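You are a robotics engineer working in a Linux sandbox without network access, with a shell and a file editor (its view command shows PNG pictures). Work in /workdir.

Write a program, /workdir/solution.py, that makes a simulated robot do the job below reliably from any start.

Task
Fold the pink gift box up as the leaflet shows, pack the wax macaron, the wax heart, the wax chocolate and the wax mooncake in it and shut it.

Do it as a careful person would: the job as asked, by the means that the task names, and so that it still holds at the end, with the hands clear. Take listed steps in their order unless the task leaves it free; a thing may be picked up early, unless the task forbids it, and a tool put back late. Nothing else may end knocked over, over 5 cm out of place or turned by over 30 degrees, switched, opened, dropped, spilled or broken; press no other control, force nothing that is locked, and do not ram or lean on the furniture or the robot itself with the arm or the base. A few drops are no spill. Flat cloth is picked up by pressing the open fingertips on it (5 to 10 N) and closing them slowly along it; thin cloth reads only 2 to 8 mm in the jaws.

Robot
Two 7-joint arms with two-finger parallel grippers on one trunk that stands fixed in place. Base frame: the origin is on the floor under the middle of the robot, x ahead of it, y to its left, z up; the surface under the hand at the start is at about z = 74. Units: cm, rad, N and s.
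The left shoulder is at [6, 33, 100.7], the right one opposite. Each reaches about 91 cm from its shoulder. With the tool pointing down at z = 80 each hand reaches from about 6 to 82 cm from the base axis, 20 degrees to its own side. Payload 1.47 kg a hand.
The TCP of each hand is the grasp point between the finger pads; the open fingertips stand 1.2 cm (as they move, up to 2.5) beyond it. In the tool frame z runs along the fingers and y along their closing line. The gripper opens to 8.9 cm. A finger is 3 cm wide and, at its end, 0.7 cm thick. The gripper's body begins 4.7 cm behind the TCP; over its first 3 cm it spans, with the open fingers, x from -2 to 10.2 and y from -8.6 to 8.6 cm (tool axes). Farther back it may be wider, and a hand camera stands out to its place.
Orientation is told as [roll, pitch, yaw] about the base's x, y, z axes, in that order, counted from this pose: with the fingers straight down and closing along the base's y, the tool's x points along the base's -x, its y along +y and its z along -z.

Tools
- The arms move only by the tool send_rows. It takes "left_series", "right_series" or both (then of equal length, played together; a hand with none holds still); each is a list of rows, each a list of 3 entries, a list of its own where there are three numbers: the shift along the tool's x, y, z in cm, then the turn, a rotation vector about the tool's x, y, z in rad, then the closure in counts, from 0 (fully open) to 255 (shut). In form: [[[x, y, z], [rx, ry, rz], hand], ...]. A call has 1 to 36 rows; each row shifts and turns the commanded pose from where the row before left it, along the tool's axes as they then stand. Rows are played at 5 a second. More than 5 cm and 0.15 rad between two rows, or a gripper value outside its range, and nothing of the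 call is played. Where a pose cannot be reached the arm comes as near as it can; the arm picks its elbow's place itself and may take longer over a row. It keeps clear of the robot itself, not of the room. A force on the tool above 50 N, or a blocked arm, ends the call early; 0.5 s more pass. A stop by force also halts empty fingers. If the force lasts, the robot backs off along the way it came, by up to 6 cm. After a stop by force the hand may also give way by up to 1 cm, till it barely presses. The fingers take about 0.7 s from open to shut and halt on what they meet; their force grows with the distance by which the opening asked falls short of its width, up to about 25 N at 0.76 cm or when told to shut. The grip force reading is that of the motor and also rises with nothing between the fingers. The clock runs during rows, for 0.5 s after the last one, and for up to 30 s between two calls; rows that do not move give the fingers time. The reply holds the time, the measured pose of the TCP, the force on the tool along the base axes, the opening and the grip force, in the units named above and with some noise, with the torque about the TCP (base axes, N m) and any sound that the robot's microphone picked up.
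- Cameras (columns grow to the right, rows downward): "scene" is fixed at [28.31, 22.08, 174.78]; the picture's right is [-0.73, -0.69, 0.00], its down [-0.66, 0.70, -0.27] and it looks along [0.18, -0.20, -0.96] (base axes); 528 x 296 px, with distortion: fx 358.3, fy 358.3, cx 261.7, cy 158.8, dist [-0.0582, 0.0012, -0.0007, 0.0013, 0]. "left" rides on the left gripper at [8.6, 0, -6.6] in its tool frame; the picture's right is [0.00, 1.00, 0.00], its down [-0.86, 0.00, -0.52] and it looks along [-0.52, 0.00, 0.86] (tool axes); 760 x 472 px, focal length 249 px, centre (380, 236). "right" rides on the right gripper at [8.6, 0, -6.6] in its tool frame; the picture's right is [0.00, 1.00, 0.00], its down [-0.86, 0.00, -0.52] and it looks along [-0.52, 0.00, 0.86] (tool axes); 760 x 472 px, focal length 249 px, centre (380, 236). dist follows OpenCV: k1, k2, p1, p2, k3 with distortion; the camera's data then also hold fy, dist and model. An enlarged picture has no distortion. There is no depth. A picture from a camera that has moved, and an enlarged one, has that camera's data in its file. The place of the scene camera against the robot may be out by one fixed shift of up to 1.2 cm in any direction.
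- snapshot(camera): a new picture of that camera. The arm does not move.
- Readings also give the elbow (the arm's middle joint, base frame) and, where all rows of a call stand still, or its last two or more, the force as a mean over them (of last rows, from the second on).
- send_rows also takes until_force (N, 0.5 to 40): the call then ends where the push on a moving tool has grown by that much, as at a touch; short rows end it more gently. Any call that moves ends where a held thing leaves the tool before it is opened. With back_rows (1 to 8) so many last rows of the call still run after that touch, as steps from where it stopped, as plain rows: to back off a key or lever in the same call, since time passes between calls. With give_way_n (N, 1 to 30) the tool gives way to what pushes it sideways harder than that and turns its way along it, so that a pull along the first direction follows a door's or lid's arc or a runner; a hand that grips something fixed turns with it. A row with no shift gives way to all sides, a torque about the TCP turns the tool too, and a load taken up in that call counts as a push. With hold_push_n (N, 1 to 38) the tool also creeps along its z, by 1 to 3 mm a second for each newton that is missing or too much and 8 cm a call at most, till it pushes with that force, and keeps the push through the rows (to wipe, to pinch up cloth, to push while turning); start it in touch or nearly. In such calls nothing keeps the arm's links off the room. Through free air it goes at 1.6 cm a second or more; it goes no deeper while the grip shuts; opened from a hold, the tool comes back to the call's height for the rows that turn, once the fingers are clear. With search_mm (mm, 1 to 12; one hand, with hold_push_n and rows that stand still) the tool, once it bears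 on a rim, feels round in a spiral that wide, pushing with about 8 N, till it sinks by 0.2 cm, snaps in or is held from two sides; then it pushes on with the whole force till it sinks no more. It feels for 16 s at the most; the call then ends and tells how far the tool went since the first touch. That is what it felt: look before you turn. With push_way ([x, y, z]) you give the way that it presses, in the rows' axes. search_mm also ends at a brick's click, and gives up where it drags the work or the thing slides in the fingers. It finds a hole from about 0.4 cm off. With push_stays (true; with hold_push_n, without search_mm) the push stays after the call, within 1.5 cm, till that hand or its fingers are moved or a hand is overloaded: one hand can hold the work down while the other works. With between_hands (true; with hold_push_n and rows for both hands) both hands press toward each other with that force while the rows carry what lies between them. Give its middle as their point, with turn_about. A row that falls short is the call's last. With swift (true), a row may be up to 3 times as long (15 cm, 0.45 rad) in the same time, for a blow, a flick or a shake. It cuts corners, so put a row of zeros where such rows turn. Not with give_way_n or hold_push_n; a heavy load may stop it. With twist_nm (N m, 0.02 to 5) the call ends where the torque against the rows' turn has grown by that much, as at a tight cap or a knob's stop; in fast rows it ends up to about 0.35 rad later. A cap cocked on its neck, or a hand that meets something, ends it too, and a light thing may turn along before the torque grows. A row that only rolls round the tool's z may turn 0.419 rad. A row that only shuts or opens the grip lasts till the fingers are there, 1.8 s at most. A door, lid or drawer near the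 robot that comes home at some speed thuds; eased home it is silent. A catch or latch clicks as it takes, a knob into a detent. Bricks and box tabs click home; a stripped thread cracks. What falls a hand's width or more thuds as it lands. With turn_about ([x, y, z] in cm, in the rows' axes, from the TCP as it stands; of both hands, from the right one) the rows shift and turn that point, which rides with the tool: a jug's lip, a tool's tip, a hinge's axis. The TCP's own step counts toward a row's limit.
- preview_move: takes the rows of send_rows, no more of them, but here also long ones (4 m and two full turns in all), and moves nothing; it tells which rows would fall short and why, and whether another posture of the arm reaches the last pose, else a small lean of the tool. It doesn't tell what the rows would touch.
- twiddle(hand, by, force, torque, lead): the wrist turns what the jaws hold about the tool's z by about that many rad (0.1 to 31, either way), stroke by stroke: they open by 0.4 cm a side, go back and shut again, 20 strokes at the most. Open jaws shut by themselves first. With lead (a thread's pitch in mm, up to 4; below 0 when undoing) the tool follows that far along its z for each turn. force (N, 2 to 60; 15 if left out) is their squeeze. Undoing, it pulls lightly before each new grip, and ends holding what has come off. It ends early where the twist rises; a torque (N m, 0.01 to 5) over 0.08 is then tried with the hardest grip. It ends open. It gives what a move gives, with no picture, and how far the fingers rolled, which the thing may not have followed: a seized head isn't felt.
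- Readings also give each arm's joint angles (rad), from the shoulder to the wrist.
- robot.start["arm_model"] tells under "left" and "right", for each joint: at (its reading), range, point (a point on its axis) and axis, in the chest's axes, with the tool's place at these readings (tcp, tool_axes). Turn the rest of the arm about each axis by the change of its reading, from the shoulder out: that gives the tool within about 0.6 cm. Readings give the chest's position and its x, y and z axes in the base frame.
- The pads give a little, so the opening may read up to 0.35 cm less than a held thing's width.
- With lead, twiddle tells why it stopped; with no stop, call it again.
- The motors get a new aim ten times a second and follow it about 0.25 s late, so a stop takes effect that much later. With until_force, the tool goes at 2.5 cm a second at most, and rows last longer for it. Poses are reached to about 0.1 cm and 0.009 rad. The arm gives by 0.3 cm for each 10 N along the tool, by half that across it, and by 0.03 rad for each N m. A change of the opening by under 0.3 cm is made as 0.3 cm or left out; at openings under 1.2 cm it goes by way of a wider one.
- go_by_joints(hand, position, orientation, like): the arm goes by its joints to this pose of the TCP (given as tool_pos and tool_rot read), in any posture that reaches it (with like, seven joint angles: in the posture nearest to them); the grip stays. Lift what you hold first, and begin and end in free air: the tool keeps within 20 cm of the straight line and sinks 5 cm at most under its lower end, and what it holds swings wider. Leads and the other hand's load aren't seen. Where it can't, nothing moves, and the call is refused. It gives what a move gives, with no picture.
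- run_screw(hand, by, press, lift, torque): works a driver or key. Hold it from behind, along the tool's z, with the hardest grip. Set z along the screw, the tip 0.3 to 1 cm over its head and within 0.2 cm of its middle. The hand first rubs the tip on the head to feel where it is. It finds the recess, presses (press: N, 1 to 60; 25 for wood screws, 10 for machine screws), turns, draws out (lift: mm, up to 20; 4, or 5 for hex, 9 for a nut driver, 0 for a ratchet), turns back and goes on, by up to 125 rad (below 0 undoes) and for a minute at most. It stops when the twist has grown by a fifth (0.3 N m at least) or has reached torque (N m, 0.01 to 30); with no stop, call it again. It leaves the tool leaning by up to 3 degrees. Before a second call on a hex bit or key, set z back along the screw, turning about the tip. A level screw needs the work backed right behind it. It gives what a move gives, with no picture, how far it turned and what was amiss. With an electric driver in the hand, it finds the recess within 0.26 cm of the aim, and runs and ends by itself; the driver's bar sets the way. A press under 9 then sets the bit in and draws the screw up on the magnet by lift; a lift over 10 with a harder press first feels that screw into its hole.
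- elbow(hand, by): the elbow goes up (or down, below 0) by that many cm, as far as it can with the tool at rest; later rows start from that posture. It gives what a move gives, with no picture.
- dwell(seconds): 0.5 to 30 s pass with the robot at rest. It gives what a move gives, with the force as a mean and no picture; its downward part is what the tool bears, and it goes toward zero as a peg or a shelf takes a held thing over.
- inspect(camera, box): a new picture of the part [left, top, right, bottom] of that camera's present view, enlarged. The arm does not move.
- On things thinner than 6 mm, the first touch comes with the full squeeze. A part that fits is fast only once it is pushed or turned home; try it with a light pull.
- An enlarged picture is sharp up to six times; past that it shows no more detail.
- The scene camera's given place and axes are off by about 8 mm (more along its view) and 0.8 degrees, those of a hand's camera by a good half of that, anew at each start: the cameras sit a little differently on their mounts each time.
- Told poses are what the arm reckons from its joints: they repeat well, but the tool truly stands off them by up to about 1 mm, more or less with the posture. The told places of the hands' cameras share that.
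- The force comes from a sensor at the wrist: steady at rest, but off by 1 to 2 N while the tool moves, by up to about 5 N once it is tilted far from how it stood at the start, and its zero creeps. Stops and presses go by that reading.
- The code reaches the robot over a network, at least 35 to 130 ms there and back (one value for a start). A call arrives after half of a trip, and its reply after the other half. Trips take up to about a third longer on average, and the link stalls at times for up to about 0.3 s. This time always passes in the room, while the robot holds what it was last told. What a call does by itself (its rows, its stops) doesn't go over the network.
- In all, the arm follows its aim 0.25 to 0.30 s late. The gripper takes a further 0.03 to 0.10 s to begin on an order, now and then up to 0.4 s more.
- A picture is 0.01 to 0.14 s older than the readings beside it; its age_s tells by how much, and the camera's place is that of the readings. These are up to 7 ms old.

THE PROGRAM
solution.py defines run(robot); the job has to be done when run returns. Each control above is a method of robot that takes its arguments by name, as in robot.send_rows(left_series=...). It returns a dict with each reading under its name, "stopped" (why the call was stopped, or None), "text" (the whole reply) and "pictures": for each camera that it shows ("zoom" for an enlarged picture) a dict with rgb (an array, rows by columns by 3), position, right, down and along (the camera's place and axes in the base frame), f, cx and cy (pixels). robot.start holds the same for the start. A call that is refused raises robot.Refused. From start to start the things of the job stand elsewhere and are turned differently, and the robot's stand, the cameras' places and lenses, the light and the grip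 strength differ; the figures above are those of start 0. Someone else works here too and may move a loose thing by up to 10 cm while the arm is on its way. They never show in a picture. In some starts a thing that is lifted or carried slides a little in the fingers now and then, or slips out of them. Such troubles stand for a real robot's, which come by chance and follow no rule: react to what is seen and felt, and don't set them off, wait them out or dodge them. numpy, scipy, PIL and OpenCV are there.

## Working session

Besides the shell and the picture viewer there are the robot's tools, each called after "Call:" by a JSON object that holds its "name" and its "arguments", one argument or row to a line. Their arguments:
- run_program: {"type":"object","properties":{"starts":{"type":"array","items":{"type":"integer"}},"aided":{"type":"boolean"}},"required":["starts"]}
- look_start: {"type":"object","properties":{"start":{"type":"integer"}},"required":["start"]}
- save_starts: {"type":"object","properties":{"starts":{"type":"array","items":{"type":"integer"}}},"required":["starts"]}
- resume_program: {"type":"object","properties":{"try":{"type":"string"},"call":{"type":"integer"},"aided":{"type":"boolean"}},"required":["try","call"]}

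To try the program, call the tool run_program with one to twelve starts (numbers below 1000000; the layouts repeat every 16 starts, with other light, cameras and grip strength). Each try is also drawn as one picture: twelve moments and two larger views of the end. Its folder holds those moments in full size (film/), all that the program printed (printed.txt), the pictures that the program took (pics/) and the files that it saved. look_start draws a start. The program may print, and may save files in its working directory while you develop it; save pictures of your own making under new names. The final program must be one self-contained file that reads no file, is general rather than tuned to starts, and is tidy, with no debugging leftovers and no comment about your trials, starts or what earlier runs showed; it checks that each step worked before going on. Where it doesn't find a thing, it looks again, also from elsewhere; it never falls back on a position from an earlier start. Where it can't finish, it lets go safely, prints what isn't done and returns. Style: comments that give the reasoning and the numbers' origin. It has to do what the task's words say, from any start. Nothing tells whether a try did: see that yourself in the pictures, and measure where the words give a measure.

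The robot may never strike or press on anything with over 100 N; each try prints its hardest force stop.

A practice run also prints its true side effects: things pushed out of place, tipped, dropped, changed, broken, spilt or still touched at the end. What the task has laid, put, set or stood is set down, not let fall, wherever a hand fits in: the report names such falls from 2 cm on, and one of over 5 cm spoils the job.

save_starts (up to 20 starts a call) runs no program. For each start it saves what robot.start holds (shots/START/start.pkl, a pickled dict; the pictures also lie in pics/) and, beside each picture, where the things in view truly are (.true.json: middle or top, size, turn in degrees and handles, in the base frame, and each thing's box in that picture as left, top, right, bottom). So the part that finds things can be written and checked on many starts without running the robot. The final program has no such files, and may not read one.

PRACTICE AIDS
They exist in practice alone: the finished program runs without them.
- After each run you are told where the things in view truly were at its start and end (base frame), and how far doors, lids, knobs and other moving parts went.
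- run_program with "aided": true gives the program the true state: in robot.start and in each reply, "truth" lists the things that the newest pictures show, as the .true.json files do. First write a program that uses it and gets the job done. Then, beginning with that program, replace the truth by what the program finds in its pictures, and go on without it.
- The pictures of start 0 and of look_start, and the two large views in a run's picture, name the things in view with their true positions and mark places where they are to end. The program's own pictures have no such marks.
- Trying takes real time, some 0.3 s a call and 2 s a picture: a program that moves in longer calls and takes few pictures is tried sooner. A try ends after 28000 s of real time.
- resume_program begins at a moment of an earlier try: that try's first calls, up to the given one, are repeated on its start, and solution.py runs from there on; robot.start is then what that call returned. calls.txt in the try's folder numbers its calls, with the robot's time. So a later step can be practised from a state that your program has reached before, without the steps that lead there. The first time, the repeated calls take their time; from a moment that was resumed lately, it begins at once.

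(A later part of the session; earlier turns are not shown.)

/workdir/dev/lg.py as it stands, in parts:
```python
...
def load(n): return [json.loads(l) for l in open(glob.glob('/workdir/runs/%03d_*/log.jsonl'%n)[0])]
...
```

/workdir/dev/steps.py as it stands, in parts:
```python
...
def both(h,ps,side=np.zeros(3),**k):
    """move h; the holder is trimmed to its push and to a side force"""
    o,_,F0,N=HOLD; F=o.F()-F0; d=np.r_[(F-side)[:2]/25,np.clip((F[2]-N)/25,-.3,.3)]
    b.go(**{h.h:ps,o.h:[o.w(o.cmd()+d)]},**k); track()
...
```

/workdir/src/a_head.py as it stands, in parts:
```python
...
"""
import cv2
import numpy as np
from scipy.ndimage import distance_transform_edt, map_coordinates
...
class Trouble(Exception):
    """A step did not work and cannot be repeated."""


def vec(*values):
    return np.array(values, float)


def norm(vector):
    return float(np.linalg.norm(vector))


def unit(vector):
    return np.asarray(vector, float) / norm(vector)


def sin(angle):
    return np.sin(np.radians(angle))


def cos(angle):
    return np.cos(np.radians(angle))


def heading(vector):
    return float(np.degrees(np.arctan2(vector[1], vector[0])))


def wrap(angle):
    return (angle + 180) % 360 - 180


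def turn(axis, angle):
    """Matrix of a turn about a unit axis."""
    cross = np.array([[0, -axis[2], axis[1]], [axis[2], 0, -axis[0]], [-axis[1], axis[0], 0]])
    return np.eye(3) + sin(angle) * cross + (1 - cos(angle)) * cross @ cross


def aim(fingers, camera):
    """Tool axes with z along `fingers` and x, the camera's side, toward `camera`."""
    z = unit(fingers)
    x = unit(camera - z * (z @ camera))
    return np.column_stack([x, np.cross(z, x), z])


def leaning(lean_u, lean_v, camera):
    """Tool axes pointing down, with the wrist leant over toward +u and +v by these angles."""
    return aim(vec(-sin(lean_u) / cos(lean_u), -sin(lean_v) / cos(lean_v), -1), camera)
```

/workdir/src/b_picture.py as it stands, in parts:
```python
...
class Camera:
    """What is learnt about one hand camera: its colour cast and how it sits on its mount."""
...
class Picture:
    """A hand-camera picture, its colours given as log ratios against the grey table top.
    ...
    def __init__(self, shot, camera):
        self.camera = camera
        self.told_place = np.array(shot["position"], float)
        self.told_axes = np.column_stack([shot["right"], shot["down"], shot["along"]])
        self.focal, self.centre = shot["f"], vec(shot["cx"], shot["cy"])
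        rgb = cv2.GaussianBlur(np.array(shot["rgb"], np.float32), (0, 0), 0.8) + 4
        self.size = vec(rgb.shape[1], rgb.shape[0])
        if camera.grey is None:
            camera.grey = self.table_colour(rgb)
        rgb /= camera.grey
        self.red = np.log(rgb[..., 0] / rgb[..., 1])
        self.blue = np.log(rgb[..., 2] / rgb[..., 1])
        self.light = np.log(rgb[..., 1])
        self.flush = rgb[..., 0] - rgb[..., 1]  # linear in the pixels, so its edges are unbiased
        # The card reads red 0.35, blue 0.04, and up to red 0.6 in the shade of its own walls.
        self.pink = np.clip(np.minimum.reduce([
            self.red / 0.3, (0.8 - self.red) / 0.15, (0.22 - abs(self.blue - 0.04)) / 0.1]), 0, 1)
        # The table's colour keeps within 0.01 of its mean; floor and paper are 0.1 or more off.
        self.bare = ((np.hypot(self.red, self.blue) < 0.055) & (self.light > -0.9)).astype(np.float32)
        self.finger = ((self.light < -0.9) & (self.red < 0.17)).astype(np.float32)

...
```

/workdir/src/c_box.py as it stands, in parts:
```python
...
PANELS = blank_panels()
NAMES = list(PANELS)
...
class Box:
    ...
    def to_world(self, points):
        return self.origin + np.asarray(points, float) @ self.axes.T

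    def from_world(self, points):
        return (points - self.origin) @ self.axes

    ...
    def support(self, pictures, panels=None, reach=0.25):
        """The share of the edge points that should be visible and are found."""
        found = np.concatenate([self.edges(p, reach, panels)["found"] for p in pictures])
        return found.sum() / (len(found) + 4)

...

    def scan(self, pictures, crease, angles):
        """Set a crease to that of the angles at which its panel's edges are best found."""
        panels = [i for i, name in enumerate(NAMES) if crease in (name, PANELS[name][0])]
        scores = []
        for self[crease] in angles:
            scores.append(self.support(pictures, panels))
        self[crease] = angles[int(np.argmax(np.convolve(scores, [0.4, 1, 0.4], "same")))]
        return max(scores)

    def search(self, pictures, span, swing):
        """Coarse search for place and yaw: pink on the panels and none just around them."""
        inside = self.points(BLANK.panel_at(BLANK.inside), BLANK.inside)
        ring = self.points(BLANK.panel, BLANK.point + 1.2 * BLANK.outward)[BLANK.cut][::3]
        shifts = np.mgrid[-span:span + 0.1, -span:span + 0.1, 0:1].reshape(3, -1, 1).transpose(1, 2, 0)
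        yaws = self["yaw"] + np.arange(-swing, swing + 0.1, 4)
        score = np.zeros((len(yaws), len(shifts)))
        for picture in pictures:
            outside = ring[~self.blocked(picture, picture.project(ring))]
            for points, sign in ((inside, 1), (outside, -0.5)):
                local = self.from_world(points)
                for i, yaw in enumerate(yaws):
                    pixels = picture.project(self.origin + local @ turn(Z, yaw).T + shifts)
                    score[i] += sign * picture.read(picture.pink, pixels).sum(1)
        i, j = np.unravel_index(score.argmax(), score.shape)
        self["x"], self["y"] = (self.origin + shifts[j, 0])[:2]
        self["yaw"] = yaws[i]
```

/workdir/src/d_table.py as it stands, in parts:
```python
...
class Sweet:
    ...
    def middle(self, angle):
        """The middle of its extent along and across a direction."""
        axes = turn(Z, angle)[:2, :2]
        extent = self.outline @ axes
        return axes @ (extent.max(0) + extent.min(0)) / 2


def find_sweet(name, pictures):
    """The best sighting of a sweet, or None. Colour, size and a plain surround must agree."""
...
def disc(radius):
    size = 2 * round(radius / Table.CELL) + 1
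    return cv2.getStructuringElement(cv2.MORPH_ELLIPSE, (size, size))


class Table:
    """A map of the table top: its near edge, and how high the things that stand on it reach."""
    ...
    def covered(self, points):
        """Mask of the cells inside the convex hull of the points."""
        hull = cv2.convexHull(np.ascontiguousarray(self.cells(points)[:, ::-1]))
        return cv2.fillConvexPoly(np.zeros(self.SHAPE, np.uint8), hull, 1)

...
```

View /workdir/view/a.png

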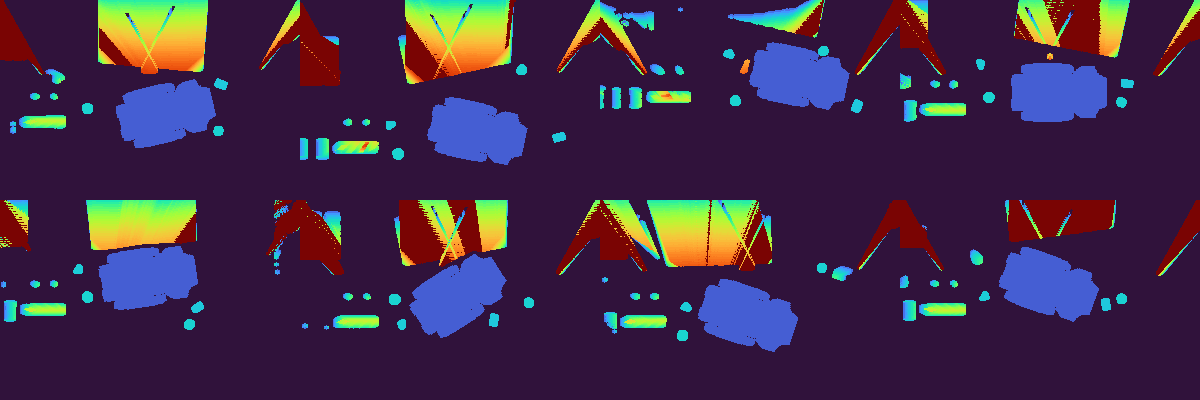

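```bash
cd /workdir; python3 - <<'E'
s=open('src/b_picture.py').read()
s=s.replace("""        self.bare = ((np.hypot(self.red, self.blue) < 0.055) & (self.light > -0.9)).astype(np.float32)
""","""        self.bare = np.float32((np.hypot(self.red, self.blue) < 0.055) & (self.light > -0.9))
        self.bare[-60:] = 0  # the gripper's own grey body fills these rows
""")
s=s.replace("self.finger = ((self.light < -0.9) & (self.red < 0.17)).astype(np.float32)","self.finger = np.float32((self.light < -0.9) & (self.red < 0.17))")
open('src/b_picture.py','w').write(s)
s=open('src/a_head.py').read()
s=s.replace("import cv2\n","import re\n\nimport cv2\n")
s=s.replace('''    """A step did not work and cannot be repeated."""''','''    """Something did not go as it should."""''')
s=s.replace('''def aim(fingers, camera):''','''def level(angle):
    """The level unit vector with that heading."""
    return vec(cos(angle), sin(angle), 0)


def aim(fingers, camera):''')
open('src/a_head.py','w').write(s)
E
cat > src/e_arm.py <<'E'


# ---------------------------------------------------------------------------- the arms

OPEN = 8.89  # the opening at 0 counts; it falls evenly to nothing at 255
DOWN = np.diag([-1.0, 1.0, -1.0])  # the tool's axes at zero roll, pitch and yaw
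WRIST = 17.4  # from the shut fingertips back to the wrist's bend
REACH = 69.0  # level distance from the shoulder up to which the wrist still works freely
STIFFNESS = 20.0  # N for each cm by which a hand is held off its commanded pose


def beyond(width):
    """How far the fingertips stand beyond the TCP; they swing on an arc as they close."""
    return np.interp(width, [0, 1.9, 4.4, 6.7, OPEN], [2.43, 2.51, 2.38, 1.94, 1.24])


class Hand:
    """One arm, steered by a point on its fingertips that is given in the box frame.

    A pose is (TCP, tool axes, opening) in the base frame; `pose` holds the commanded one.
    """

    def __init__(self, rig, name, side):
        self.rig, self.name, self.side = rig, name, side
        self.shoulder = vec(6, 33 * side, 100.7)
        self.camera = Camera()
        self.pad = np.zeros(3)  # steer the pad on this side; if zero, the middle between them
        self.zero = np.zeros(3)
        self.push = 0
        self.pose = *self.measured, self.read("width")

    def read(self, key):
        return self.rig.reading[f"{self.name}_{key}"]

    @property
    def measured(self):
        axes = Rotation.from_euler("xyz", self.read("tool_rot")).as_matrix() @ DOWN
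        return vec(*self.read("tool_pos")), axes

    def sync(self):
        """Take the measured pose as the commanded one, as the robot does after a stop."""
        self.pose = *self.measured, self.pose[2]

    def steered(self, place, axes, width):
        side = np.sign(axes[:, 1] @ self.rig.box.axes @ self.pad)
        return place + axes @ vec(0, side * width / 2, beyond(width))

    @property
    def tip(self):
        """Where the steered point is."""
        return self.rig.box.from_world(self.steered(*self.measured, self.pose[2]))

    @property
    def goal(self):
        """Where the steered point is told to be."""
        return self.rig.box.from_world(self.steered(*self.pose))

    @property
    def force(self):
        mean = self.rig.reading.get(self.name + "_mean force", self.read("contact_force"))
        return vec(*mean) @ self.rig.box.axes - self.zero

    def tare(self):
        self.zero = self.zero + self.force

    def at(self, point, axes=None, width=None):
        """The pose that brings the steered point there; axes and opening stay unless given."""
        axes = self.pose[1] if axes is None else self.rig.box.axes @ axes
        width = self.pose[2] if width is None else width
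        return self.rig.box.to_world(point) - self.steered(0, axes, width), axes, width

    def go(self, *poses, **options):
        return self.rig.move({self: poses}, **options)

    def to(self, point, axes=None, width=None, **options):
        return self.go(self.at(point, axes, width), **options)

    def by(self, shift, **options):
        return self.to(self.goal + shift, **options)

    def along(self, points, **options):
        return self.go(*map(self.at, points), **options)

    def grip(self, width):
        """Open or shut the fingers where they are, and return the opening that results."""
        self.go(*[(*self.pose[:2], width)] * 4)
        return self.read("width")

    def outward(self, place):
        return heading(place[:2] - self.shoulder[:2])

    def stretch(self, place):
        return norm(place[:2] - self.shoulder[:2])

    def posture(self, place, axes):
        """Joint angles for a pose with the arm in one upright plane, clear of the room's walls.

        Found by damped least squares on the robot's own arm model, its third joint held at 0.
        """
        model, chest = self.rig.arm_model[self.name], vec(*self.rig.reading["chest position"])
        joint_axes = np.array([joint["axis"] for joint in model["joints"]])
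        joint_points = np.array([joint["point"] for joint in model["joints"]]) + chest
        first = vec(*(joint["at"] for joint in model["joints"]))

        def forward(angles):
            turned, shift, points, ways = np.eye(3), np.zeros(3), [], []
            for point, axis, change in zip(joint_points, joint_axes, angles - first):
                points.append(turned @ point + shift)
                ways.append(turned @ axis)
                step = turn(axis, np.degrees(change))
                shift, turned = shift + turned @ (point - step @ point), turned @ step
            tool = turned @ np.transpose(model["tool_axes"])
            return turned @ (chest + model["tcp"]) + shift, tool, np.array(points), np.array(ways)

        # The first and last joints count the other way round in the left arm.
        twist = wrap(heading(axes[:, 0]) - self.outward(place))
        angles = vec(-self.side * np.radians(self.outward(place)), 0.3, 0, 1.9, 0, 0.95,
                     self.side * np.radians(twist))
        free = [0, 1, 3, 4, 5, 6]
        for _ in range(60):
            tcp, tool, points, ways = forward(angles)
            miss = np.r_[(place - tcp) / 30, Rotation.from_matrix(axes @ tool.T).as_rotvec()]
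            if norm(miss) < 1e-3:
                break
            slopes = np.vstack([np.cross(ways, tcp - points).T / 30, ways.T])[:, free]
            step = slopes.T @ np.linalg.solve(slopes @ slopes.T + 1e-3 * np.eye(6), miss)
            angles[free] += step * min(1, 0.2 / abs(step).max())
        return np.clip(np.radians(wrap(np.degrees(angles))), -3.05, 3.05)

    def rise(self, height):
        if self.goal[2] < height - 0.5:
            self.by(Z * (height - self.goal[2]), step=4.5)

    def swing(self, pose):
        """Go through free air by the joints, which also brings a drifted elbow back."""
        place, axes, width = pose
        turns = Rotation.from_matrix(axes @ DOWN).as_euler("xyz")
        self.rig.call("go_by_joints", hand=self.name, position=place.tolist(),
                      orientation=turns.tolist(), like=self.posture(place, axes).tolist())
        self.pose = place, axes, self.pose[2]
        if abs(width - self.pose[2]) > 0.05:
            self.go(pose)

    def travel(self, point, axes, width=0.0):
        """Rise, then swing to a pose that is well above everything."""
        self.pad = np.zeros(3)
        self.rise(min(point[2], 12))
        self.swing(self.at(point, axes, width))

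    def press(self, point, axes, push):
        """Come down on a point with shut fingers, and hold the box there with that push."""
        self.pad = np.zeros(3)
        self.to(point + 1.6 * Z, axes, 0.0)
        self.tare()
        self.to(point - Z, step=0.25, until_force=3)
        self.push = push
        for _ in range(7):
            if abs(self.force[2] - push) < 1.5 and norm(self.force[:2]) < 2:
                break
            self.go(self.trimmed(limit=0.5))
        if self.force[2] < push / 2:
            raise Trouble("the hand found nothing to press on")

    def trimmed(self, against=0, limit=0.3):
        """The pose that restores the push and leaves just that sideways force on the hand."""
        miss = self.force - against - self.push * Z
        return self.at(self.goal + np.clip(miss / (1.15 * STIFFNESS), -limit, limit))

    def rows(self, poses, step):
        """Cut straight moves through the poses into steps that one row may make."""
        cut, (place, axes, _) = [], self.pose
        for goal, goal_axes, width in poses:
            turning = Rotation.from_matrix(axes.T @ goal_axes).as_rotvec()
            count = int(max(norm(goal - place) / step, norm(turning) / 0.135) + 1 - 1e-6) or 1
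            cut += [(place + (goal - place) * share,
                     axes @ Rotation.from_rotvec(turning * share).as_matrix(), width)
                    for share in np.arange(1, count + 1) / count]
            place, axes = goal, goal_axes
        return cut

    def row(self, pose):
        """The row that takes the commanded pose on to this one."""
        (place, axes, _), self.pose = self.pose, pose
        return [(axes.T @ (pose[0] - place)).tolist(),
                Rotation.from_matrix(axes.T @ pose[1]).as_rotvec().tolist(),
                float(np.clip(255 * (1 - pose[2] / OPEN), 0, 255))]


class Rig:
    """Both arms and the box that they work on."""

    def __init__(self, robot):
        self.robot, self.reading, self.arm_model = robot, robot.start, robot.start["arm_model"]
        self.box = Box(55, 0, 180)  # in front of the robot, until the pictures tell better
        self.hands = self.left, self.right = Hand(self, "left", 1), Hand(self, "right", -1)
        self.carrier = None  # the hand that holds a sweet
        self.clicked = False

    def call(self, tool, **arguments):
        try:
            self.reading = getattr(self.robot, tool)(**arguments)
        except self.robot.Refused as refusal:
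            raise Trouble(f"the robot refused a move ({refusal})") from None
        self.clicked |= "click" in self.reading["text"]
        return self.reading["stopped"] or ""

    def wait(self, seconds):
        self.call("dwell", seconds=seconds)

    def picture(self, hand):
        return Picture(self.robot.snapshot(camera=hand.name)["pictures"][hand.name], hand.camera)

    def move(self, paths, step=3.0, restarts=4, **options):
        """Move hands together through their poses. Tells whether a touch ended the move."""
        paths = {hand: hand.rows(poses, step) for hand, poses in paths.items()}
        count = max(map(len, paths.values()))
        paths = {hand: path + path[-1:] * (count - len(path)) for hand, path in paths.items()}
        for first in range(0, count, 36):
            series = {hand.name + "_series": [hand.row(pose) for pose in path[first:first + 36]]
                      for hand, path in paths.items()}
            stopped = self.call("send_rows", **series, **options)
            if not stopped and "out of reach" not in self.reading["text"]:
                continue
            short = max(norm(hand.measured[0] - hand.pose[0]) for hand in paths)
            for hand in self.hands:
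                if hand in paths or hand.name + " hand" in stopped:
                    hand.sync()
            if "as much as was asked" in stopped:
                return True
            if "left the tool" in stopped and not self.carrier and restarts:
                # Card that springs off an open finger ends a call too; the rest is still due.
                row = re.search(r"row (\d+)", stopped)
                rest = first + (int(row[1]) - 1 if row else len(series) - 1)
                return self.move({hand: path[min(rest, count - 1):] for hand, path in paths.items()},
                                 step, restarts - 1, **options)
            if stopped or short > 1:
                raise Trouble(stopped or "a pose was out of reach")
        return False
E
python3 - <<'E'
import pickle
s=pickle.load(open('/workdir/shots/2/start.pkl','rb'))
m=s['arm_model']; print(type(m),m.keys()); print(m['left']); print([k for k in s])
E
grep -h -o '"stopped": "[^"]*"' runs/*/log.jsonl | sed 's/row [0-9]*/row N/' | sort | uniq -c; grep -h -o 'out of reach[^\\]*' runs/*/log.jsonl | cut -c1-300 | sort | uniq -c | head
```

```text
<class 'dict'> dict_keys(['left', 'right'])
{'at': [0.6908, -0.1974, -0.22253, 2.11499, -0.04485, 1.21911, -2.65116], 'range': [[-3.05433, 3.05433], [-2.02458, 2.05949], [-3.05433, 3.05433], [-0.05236, 3.15905], [-3.05433, 3.05433], [-1.65806, 3.10669], [-3.05433, 3.05433]], 'point': [[6.0, 33.0, 0.0], [6.0, 33.0, 0.0], [1.57, 36.66, 28.73], [6.18, 34.35, 29.74], [37.1, 18.33, 25.22], [37.1, 18.33, 25.22], [43.81, 14.76, 15.52]], 'axis': [[0.0, 0.0, -1.0], [0.6372, 0.7707, 0.0], [0.1511, -0.1249, -0.9806], [0.4547, 0.8896, -0.0433], [-0.8292, 0.4406, 0.344], [0.4688, 0.8833, -0.0012], [0.0001, 0.0012, 1.0]], 'slides': [False, False, False, False, False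, False, False], 'tcp': [43.81, 14.74, 0.55], 'tool_axes': [[-1.0, -0.0025, 0.0001], [-0.0025, 1.0, -0.0012], [-0.0001, -0.0012, -1.0]]}
['stopped', 'text', 'clock', 'left_tool_pos', 'left_tool_rot', 'left_contact_force', 'left_wrist_torque', 'left_width', 'left_finger_force', 'left_joint angles', 'left_elbow', 'right_tool_pos', 'right_tool_rot', 'right_contact_force', 'right_wrist_torque', 'right_width', 'right_finger_force', 'right_joint angles', 'right_elbow', 'chest position', 'chest axes', 'pictures', 'arm_model']
      1 "stopped": "stopped (right hand): the arm was blocked (forearm on something outside); the commanded pose is now the measured one"
     18 "stopped": "stopped in row N (left hand): the force on the tool changed by as much as was asked; the commanded pose now lies on the row's line, as far along as the tool got"
      3 "stopped": "stopped in row N (right hand): the force on the tool changed by as much as was asked; the commanded pose now lies on the row's line, as far along as the tool got"
      4 "stopped": "stopped in row N (right hand): the held thing left the tool; the commanded pose is now the measured one"
      1 out of reach, approached as far as the arm can": "row 3 (row 3: joint 1, 6 at its end (1 is at the shoulder); short by 0.7 cm and 0.052 rad)", "left joints allow a turn about the tool's z of": [4.189, -2.967], "right joints allow a turn about the tool's z of": [4.363, -1.745], "chest position": [0.0
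      1 out of reach, approached as far as the arm can": "row 3 (row 3: joint 7 at its end (1 is at the shoulder); short by 0.4 cm and 0.105 rad)", "right joints allow a turn about the tool's z of": [0.0, -6.109], "chest position": [-0.02, -0.01, 100.7], "chest axes": [[1.0, 0.0, 0.0001], [0.0, 1.0, 0.0], [
      1 out of reach, approached as far as the arm can": "row 3 (row 3: the arm would meet the other arm; short by 0.6 cm and 0.052 rad)", "right joints allow a turn about the tool's z of": [0.524, -5.934], "the right wrist leant on something, up to 7 N": "", "chest position": [-0.04, -0.02, 100.7], "chest 
      1 out of reach, approached as far as the arm can: row 3 (row 3: joint 1, 6 at its end (1 is at the shoulder); short by 0.7 cm and 0.052 rad)
      1 out of reach, approached as far as the arm can: row 3 (row 3: joint 7 at its end (1 is at the shoulder); short by 0.4 cm and 0.105 rad)
      1 out of reach, approached as far as the arm can: row 3 (row 3: the arm would meet the other arm; short by 0.6 cm and 0.052 rad)
```

```bash
cd /workdir; python3 - <<'E'
s=open('src/e_arm.py').read()
s=s.replace('''        joint_axes = np.array([joint["axis"] for joint in model["joints"]])
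        joint_points = np.array([joint["point"] for joint in model["joints"]]) + chest
        first = vec(*(joint["at"] for joint in model["joints"]))

        def forward(angles):
            turned, shift, points, ways = np.eye(3), np.zeros(3), [], []
            for point, axis, change in zip(joint_points, joint_axes, angles - first):
''','''
        def forward(angles):
            turned, shift, points, ways = np.eye(3), np.zeros(3), [], []
            for point, axis, change in zip(chest + model["point"], model["axis"], angles - model["at"]):
''')
s=s.replace('''        self.push = push
        for _ in range(7):''','''        self.push = push
        for _ in range(7):''')
s=s.replace('''            raise Trouble("the hand found nothing to press on")
''','''            raise Trouble("the hand found nothing to press on")
        self.rig.holder = self
''')
s=s.replace('''    def rise(self, height):
        if self''','''    def rise(self, height):
        if self.rig.holder is self:
            self.rig.holder = None
        if self''')
s=s.replace('''        self.carrier = None  # the hand that holds a sweet
''','''        self.holder = None  # the hand that presses the box on the table
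        self.carrier = None  # the hand that holds a sweet
''')
s=s.replace('''    def call(self, tool, **arguments):
        try:
''','''    def call(self, tool, **arguments):
        held_at = self.holder and self.holder.steered(*self.holder.measured, 0)
        try:
''')
s=s.replace('''        self.clicked |= "click" in self.reading["text"]
''','''        if self.holder:  # the card sticks to the fingers better than to the table
            shift = self.holder.steered(*self.holder.measured, 0) - held_at
            self.box["x"], self.box["y"] = (self.box.origin + shift)[:2]
        self.clicked |= "click" in self.reading["text"]
''')
s=s.replace('''                row = re.search(r"row (\\d+)", stopped)
                rest = first + (int(row[1]) - 1 if row else len(series) - 1)
                return self.move({hand: path[min(rest, count - 1):] for hand, path in paths.items()},
''','''                row = re.search(r"row (\\d+)", stopped)
                rest = min(first + (int(row[1]) if row else 36), count) - 1
                return self.move({hand: path[rest:] for hand, path in paths.items()},
''')
open('src/e_arm.py','w').write(s)
s=open('src/c_box.py').read()
a=s.index('    def scan('); b=s.index('    def search(')
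s=s[:a]+'''    def scan(self, pictures, creases, options):
        """Give the creases that row of angles at which their panels' edges are best found."""
        panels = [i for i, name in enumerate(NAMES) if {name, PANELS[name][0]} & set(creases)]
        scores = []
        for angles in options:
            self.state.update(zip(creases, angles))
            scores.append(self.support(pictures, panels))
        best = np.argmax(np.convolve(np.pad(scores, 1, "edge"), [0.3, 1, 0.3], "valid"))
        self.state.update(zip(creases, options[best]))

'''+s[b:]
open('src/c_box.py','w').write(s)
E
cat > dev/t6.py <<'E'
import pickle,glob
exec(''.join(open(f).read() for f in sorted(glob.glob('/workdir/src/[a-e]_*.py'))))
np.set_printoptions(precision=2,suppress=True,linewidth=200)
class R: start=pickle.load(open('/workdir/shots/2/start.pkl','rb'))
r=Rig(R)
for h in r.hands:
  for d in (25,30,35,40,45,50,55,60,65,69,72):
    p=h.shoulder+level(-20*h.side)*d; p[2]=77
    print(h.name,d,h.posture(p,aim(-Z,level(70))), h.posture(p+[0,0,12],aim(-Z,level(70)))[5])
E
python3 dev/t6.py
```

```text
left 25 [ 0.35 -0.27  0.    3.02  0.    0.39  1.57] 0.9843721633808236
left 30 [ 0.35 -0.1   0.    2.85  0.    0.39  1.57] 0.8960302332811676
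left 35 [0.35 0.04 0.   2.68 0.   0.42 1.57] 0.856481009407357
left 40 [0.35 0.17 0.   2.51 0.   0.47 1.57] 0.8509550755094195
left 45 [0.35 0.29 0.   2.32 0.   0.53 1.57] 0.8708568552211555
left 50 [0.35 0.41 0.   2.12 0.   0.6  1.57] 0.9117732148836558
left 55 [0.35 0.54 0.   1.91 0.   0.69 1.57] 0.9726079199280145
left 60 [0.35 0.68 0.   1.67 0.   0.79 1.57] 1.0560074312803844
left 65 [0.35 0.85 0.   1.37 0.   0.92 1.57] 1.1725757283558915
left 69 [0.35 1.02 0.   1.06 0.   1.06 1.57] 1.320264669414418
left 72 [0.35 1.25 0.   0.64 0.   1.25 1.57] 1.5855998541747132
right 25 [ 0.35 -0.28  0.    3.02 -0.    0.39 -0.87] 0.9849847798634723
right 30 [ 0.35 -0.1   0.    2.85 -0.    0.39 -0.87] 0.8965557048514703
right 35 [ 0.35  0.04  0.    2.68 -0.    0.42 -0.87] 0.8569250948480451
right 40 [ 0.35  0.17  0.    2.51 -0.    0.47 -0.87] 0.8513265942496275
right 45 [ 0.35  0.29  0.    2.32 -0.    0.53 -0.87] 0.8711636437135165
right 50 [ 0.35  0.41  0.    2.12 -0.    0.61 -0.87] 0.9120208155544205
right 55 [ 0.35  0.54  0.    1.91 -0.    0.69 -0.87] 0.9727988897122941
right 60 [ 0.35  0.68  0.    1.67 -0.    0.79 -0.87] 1.056140270498621
right 65 [ 0.35  0.85  0.    1.37 -0.    0.92 -0.87] 1.1726398380813818
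right 69 [ 0.35  1.02  0.    1.06  0.    1.06 -0.87] 1.3202518295252545
right 72 [ 0.35  1.25  0.    0.64  0.    1.25 -0.87] 1.5855073276961467
```

```bash
cd /workdir; cat > src/f_bench.py <<'E'


# ---------------------------------------------------------------------------- looking, carrying

def gripper_outline(width):
    """The gripper's lowest corners, from the middle of its fingertips along the tool's axes."""
    half, tcp = width / 2, -beyond(width)
    knuckle = 5.1 + 0.39 * width
    rings = [((-1.55, 0, 1.55), (half + 0.3,), 0), ((-0.75, 0.75), (half + 1.25,), -1),
             ((-1.5, 1.5), (half + 2.5,), tcp - 2.5), ((-1.5, 1.5), (knuckle,), tcp - 4),
             ((-2, 3.7), (0, 2.5, 5.1), tcp - 4.7), ((7, 9, 10.8), (0, 2.2), tcp - 6),
             ((-5.7,), (0, 1.5), tcp - 7.5), ((-5, 5), (3.5,), -WRIST), ((0,), (6,), -WRIST)]
    return np.array([(x, s * y, z) for xs, ys, z in rings for x in xs for y in ys for s in (-1, 1)])


class Grasp:
    """A way to take a sweet and to carry it: the camera's heading at both ends, and a lean."""

    def __init__(self, sweet, pick, put, lean):
        self.pick, self.put = pick, put
        self.place = sweet.middle(pick)
        self.width = sweet.width(pick + 90)
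        self.opening = self.width + 2.0
        # The lean is about the closing line, so both pads come equally low: to 0.35 cm.
        self.leant = aim(vec(sin(lean), 0, -cos(lean)), X)
        self.low = 0.35 + 1.55 * abs(sin(lean))

    def pose(self, place, lift, share, width):
        """With the sweet's foot that high over a place, and that share of the turn made."""
        axes = turn(Z, self.pick + share * (self.put - self.pick)) @ self.leant
        return vec(*place, TABLE + self.low + lift) - axes[:, 2] * beyond(self.width), axes, width


class Bench(Rig):
    """What is known of the table and the sweets, and the means to move things about on it."""

    def __init__(self, robot):
        super().__init__(robot)
        self.table, self.sweets = None, {}

    def overview(self, views):
        """Pictures from both hands, in mirrored poses (x, y, z, camera's heading, lean)."""
        pictures = []
        for x, y, z, camera, lean in views:
            for hand in self.hands:
                way = level(hand.side * camera)
                hand.rise(20)
                hand.swing((vec(x, hand.side * y, z), aim(way * sin(lean) - Z * cos(lean), way), 0.0))
            pictures += [self.picture(hand) for hand in self.hands]
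        return pictures

    def survey(self):
        """Find the blank and the sweets, and map the table; look again for what is missing."""
        pictures, cameras = [], [hand.camera for hand in self.hands]
        for views in SURVEYS:
            pictures += self.overview(views)
            self.box = Box(55, 0, 180)
            self.box.search(pictures, 20, 48)
            self.box.fit(pictures, reach=1.5)
            self.box.fit(pictures, cameras=cameras)
            support = self.box.fit(pictures, cameras=cameras, reach=0.4)
            self.note_sweets(pictures)
            if support > 0.6 and len(self.sweets) == len(SIZES):
                self.table = Table(pictures, self.box, self.sweets.values())
                return
        missing = [name for name in SIZES if name not in self.sweets] or ["blank"]
        raise Trouble("not found: " + ", ".join(missing))

    def note_sweets(self, pictures):
        """Keep up with the sweets that these pictures show, and tell which they are."""
        seen = {name: sweet for name in SIZES if (sweet := find_sweet(name, pictures))}
        self.sweets.update(seen)
        return seen

    def seek(self, name):
        for views in SURVEYS:
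            if name in self.note_sweets(self.overview(views)):
                return
        raise Trouble(f"the {name} is nowhere to be seen")

    def look(self, hands, scans=()):
        """Fit the box to new pictures; each scan names creases and the angles to try for them."""
        pictures, box = [self.picture(hand) for hand in hands], self.box
        believed, results = dict(box.state), []
        for lost in (False, True):
            box.state.update(believed)
            if lost:
                box.search(pictures, 12, 24)
            box.fit(pictures, reach=1.5 if lost else 0.9)
            for creases, options in scans:
                box.scan(pictures, creases, options)
            support = box.fit(pictures, [name for creases, _ in scans for name in creases], reach=0.6)
            results.append((support, dict(box.state)))
            if support > 0.45:
                break
        support, best = max(results, key=lambda result: result[0])
        box.state.update(best if support > 0.25 else believed)
        if support <= 0.25:
            raise Trouble("the box is not to be made out")
        self.note_sweets(pictures)
        return pictures

    def stand_by(self, scans=()):
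        """Hold both hands well over the box, cameras outward, and look at it with both."""
        self.left.travel(vec(2, -8, 15), leaning(0, 0, -Y))
        self.right.rise(22 if self.box["back wall"] > 15 else 12)
        self.right.travel(vec(2, 14, 22 if self.box["back wall"] > 15 else 15), leaning(0, 0, Y))
        return self.look(self.hands, scans)

    def step_aside(self, hand):
        hand.rise(20)
        hand.swing((vec(42, 30 * hand.side, TABLE + 26), aim(-Z, X), 0.0))

    def other(self, hand):
        return self.left if hand is self.right else self.right

    def calibrate(self):
        """Find how the cameras sit, from close views of the flat blank in two headings each."""
        pictures = self.stand_by()
        self.left.travel(vec(7, -8, 12), leaning(0, 0, -X))
        self.right.travel(vec(7, 12, 12), leaning(0, 0, -X))
        pictures += self.look(self.hands)
        for reach in (0.6, 0.3):
            self.box.fit(pictures, cameras=[hand.camera for hand in self.hands], reach=reach)

    # ------------------------------------------------------------------------ sliding the box

    def slide(self, goal):
        """Push the box along the table with two fingertips on its base.

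        The pads grip the card three times as well as the table does, so 10 N are enough.
        """
        hand = min(self.hands, key=lambda h: max(h.stretch(self.box.origin), h.stretch(goal.origin))
                   + 4 * h.side)
        self.step_aside(self.other(hand))
        # Off the middle toward the lid, so that the finger in front clears the front wall.
        point = vec(np.clip(hand.stretch(self.box.origin) - REACH + 2, 0, 4), 2.5, 0)
        hand.travel(point + 12 * Z, leaning(0, 0, -X), OPEN)
        self.look([hand])
        hand.to(point + 1.5 * Z, leaning(0, 0, -X))
        hand.tare()
        if not hand.to(point - 0.5 * Z, step=0.25, until_force=3):
            raise Trouble("the fingers did not meet the base")
        pressed = hand.goal - 0.45 * Z
        hand.to(pressed)
        self.box.state.update({key: goal[key] for key in ("x", "y", "yaw")})
        hand.to(pressed + vec(0, 0, 0), leaning(0, 0, -X), step=1)
        hand.by(hand.force * [1, 1, 0] / -STIFFNESS)  # make up for what the arm gave
        hand.rise(12)

    def swept(self, goal, outline):
        """Cells that the outline passes over as the box slides to the goal."""
        start, mask = self.box, 0
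        for share in np.linspace(0, 1, 9):
            between = Box(*(start.origin + share * (goal.origin - start.origin))[:2],
                          start["yaw"] + share * wrap(goal["yaw"] - start["yaw"]))
            mask = mask | self.table.covered(between.to_world(outline))
        return mask > 0

    def settle(self, goal, barred):
        """Take every sweet out of the barred cells and out of the box's way, then slide it."""
        for _ in range(10):
            off = self.box.origin - goal.origin
            placed = abs(off[0]) < 0.7 and abs(off[1]) < 1.2 and abs(wrap(self.box["yaw"] - 180)) < 4
            card = self.box.from_world(self.box.points(BLANK.panel, BLANK.point + BLANK.outward))
            keep_clear = barred if placed else barred | self.swept(goal, card)
            in_way = [sweet for sweet in self.sweets.values()
                      if self.table.read(keep_clear, sweet.outline).any()]
            if in_way:
                self.carry(in_way[0].name, lambda hand, sweet: self.free_spot(hand, sweet, keep_clear))
            elif not placed:
                self.slide(goal)
            else:
                return
            self.stand_by()
        raise Trouble("the box could not be brought to a clear place")

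    # ------------------------------------------------------------------------ carrying sweets

    def surroundings(self, sweet):
        return self.table.heights(self.box, [s for s in self.sweets.values() if s.name != sweet.name])

    def free_spot(self, hand, sweet, barred):
        """The nearest place outside the barred cells with room for the fingers all round."""
        table, heights = self.table, self.surroundings(sweet)

        def lack(taken, wanted):
            return np.maximum(wanted - distance_transform_edt(~taken) * table.CELL, 0)

        cost = np.linalg.norm(table.points - sweet.centre, axis=2)
        cost += 100 * (lack(barred, 3.3) + lack(~table.on_top, 3) + lack(heights > 0.1, 3.3))
        cost += 4 * lack(heights > 1, 5.6) + 2 * lack(heights > 6, 9)
        cost += 10 * np.maximum(np.linalg.norm(table.points - hand.shoulder[:2], axis=2) - REACH, 0)
        cost += 5 * np.maximum(abs(table.points[..., 1]) - 38, 0)  # the room's wall is near there
        return table.points[np.unravel_index(cost.argmin(), cost.shape)]

    def route(self, hand, start, end, heights):
        """Places and lifts for a carry that stays just over what is beneath, and so falls little."""
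        beneath = cv2.dilate(heights, disc(4.0))
        across = unit((end - start)[::-1] * [1, -1] + 1e-6)
        shares = np.linspace(0, 1, max(3, int(norm(end - start) / 1.5)))[:, None]
        routes = []
        for bulge in (0, -4, 4, -8, 8, -12, 12):
            places = start + shares * (end - start) + bulge * np.sin(np.pi * shares) * across
            lifts = np.pad(self.table.read(beneath, places), 1, "edge")
            lifts = np.maximum(np.max([lifts[:-2], lifts[1:-1], lifts[2:]], 0) + 0.55, 1.0)
            cost = 0.1 * abs(bulge) + lifts.mean() + 5 * max(lifts.max() - 5, 0)
            cost += 20 * (1 - self.table.read(self.table.on_top, places - [1.5, 0]).mean())
            cost += 3 * max(max(map(hand.stretch, places)) - REACH, 0)
            routes.append((cost, places, lifts))
        return min(routes, key=lambda route: route[0])[1:]

    def plan_grasp(self, hand, sweet, spot, put):
        """The grasp, and the route, with the most room for the gripper from start to end."""
        table, heights = self.table, self.surroundings(sweet)
        places, lifts = self.route(hand, sweet.centre, spot, heights)
        heights[table.points[..., 1] < min(-47, sweet.centre[1] - 8.5)] = 40  # the room's wall
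        layers = [(cv2.dilate(heights, disc(0.4)), 10), (cv2.dilate(heights, disc(1.3)), 0.3)]
        tips = np.column_stack([np.vstack([sweet.centre, places, spot]), np.r_[0, lifts, 0.3]])
        shares = np.r_[0, np.linspace(0, 1, len(places)), 1]
        weights = np.r_[1, np.full(len(places), 2 / len(places)), 1]
        # The last joint turns the camera by 160 degrees at most from straight outward.
        outward, oblong = hand.outward(sweet.centre), sweet.name == "chocolate"
        twists = wrap(sweet.yaw - outward + np.arange(0, 360, 90)) if oblong else np.arange(-160, 161, 10)
        puts = hand.outward(spot) + np.arange(-150, 151, 15) if put is None else [put]
        options = []
        for pick, put, lean in product(outward + twists[abs(twists) < 161], puts, LEANS):
            if len(puts) > 1 and abs(put - pick) > 100:
                continue
            grasp = Grasp(sweet, pick, put, lean)
            turns = np.exp(1j * np.radians(pick + shares * (put - pick)))[:, None]
            corners = np.vstack([gripper_outline(grasp.opening), -WRIST * Z]) @ grasp.leant.T
            flat = tips[:, :1] + 1j * tips[:, 1:2] + turns * (corners[:, 0] + 1j * corners[:, 1])
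            over = tips[:, 2:] + grasp.low + corners[:, 2]
            cost = sum(price * weights @ np.clip(table.read(layer, np.dstack([flat.real, flat.imag]))
                                                 - over, 0, 2).sum(1) for layer, price in layers)
            stretch = abs(flat[:, -1] - complex(*hand.shoulder[:2]))
            inward = abs(flat[:, 0] - complex(*hand.shoulder[:2])) - stretch
            cost += 8 * max(stretch.max() - REACH, 0) + 0.08 * abs(lean) + 0.008 * abs(put - pick)
            # Near the shoulder, a wrist that leans toward it would come straight and lock.
            cost += 3 * max((inward - 1.6 - 0.25 * np.maximum(stretch - 35, 0)).max(), 0)
            cost += 0.004 * abs(pick - outward) + 0.004 * abs(put - hand.outward(spot))
            if oblong:  # it only fits the box, and the fingers with it, along the front wall
                cost += 60 * abs(sin(sweet.yaw + put - pick - self.box["yaw"]))
            else:  # the narrowest way across is the one that does not twist out of the jaws
                cost += 2 * grasp.width
            options.append((cost, grasp))
        return min(options, key=lambda option: option[0])[1], places, lifts

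    def approach(self, hand, name, spot_for, put):
        """Bring the open hand over a sweet, looking again at each height in case it was moved."""
        spot = spot_for(hand, self.sweets[name])
        for lift in (12, 5):
            sweet = self.sweets[name]
            grasp, _, _ = self.plan_grasp(hand, sweet, spot, put) if lift == 12 else plan
            pose = grasp.pose(grasp.place, lift, 0, grasp.opening)
            if lift == 12:
                hand.rise(12)
                hand.swing(pose)
            else:
                hand.go(pose)
            if name not in self.note_sweets([self.picture(hand)]):
                self.seek(name)
                return None
            if norm(self.sweets[name].centre - sweet.centre) > 1.5:
                return None
            plan = grasp, *self.route(hand, self.sweets[name].centre, spot, self.surroundings(sweet))
        pick = grasp.pick
        if name == "chocolate":
            pick += (self.sweets[name].yaw - pick + 45) % 90 - 45
        return Grasp(self.sweets[name], pick, grasp.put, grasp.lean), *plan[1:]
E
echo
```

```text
(no output)
```

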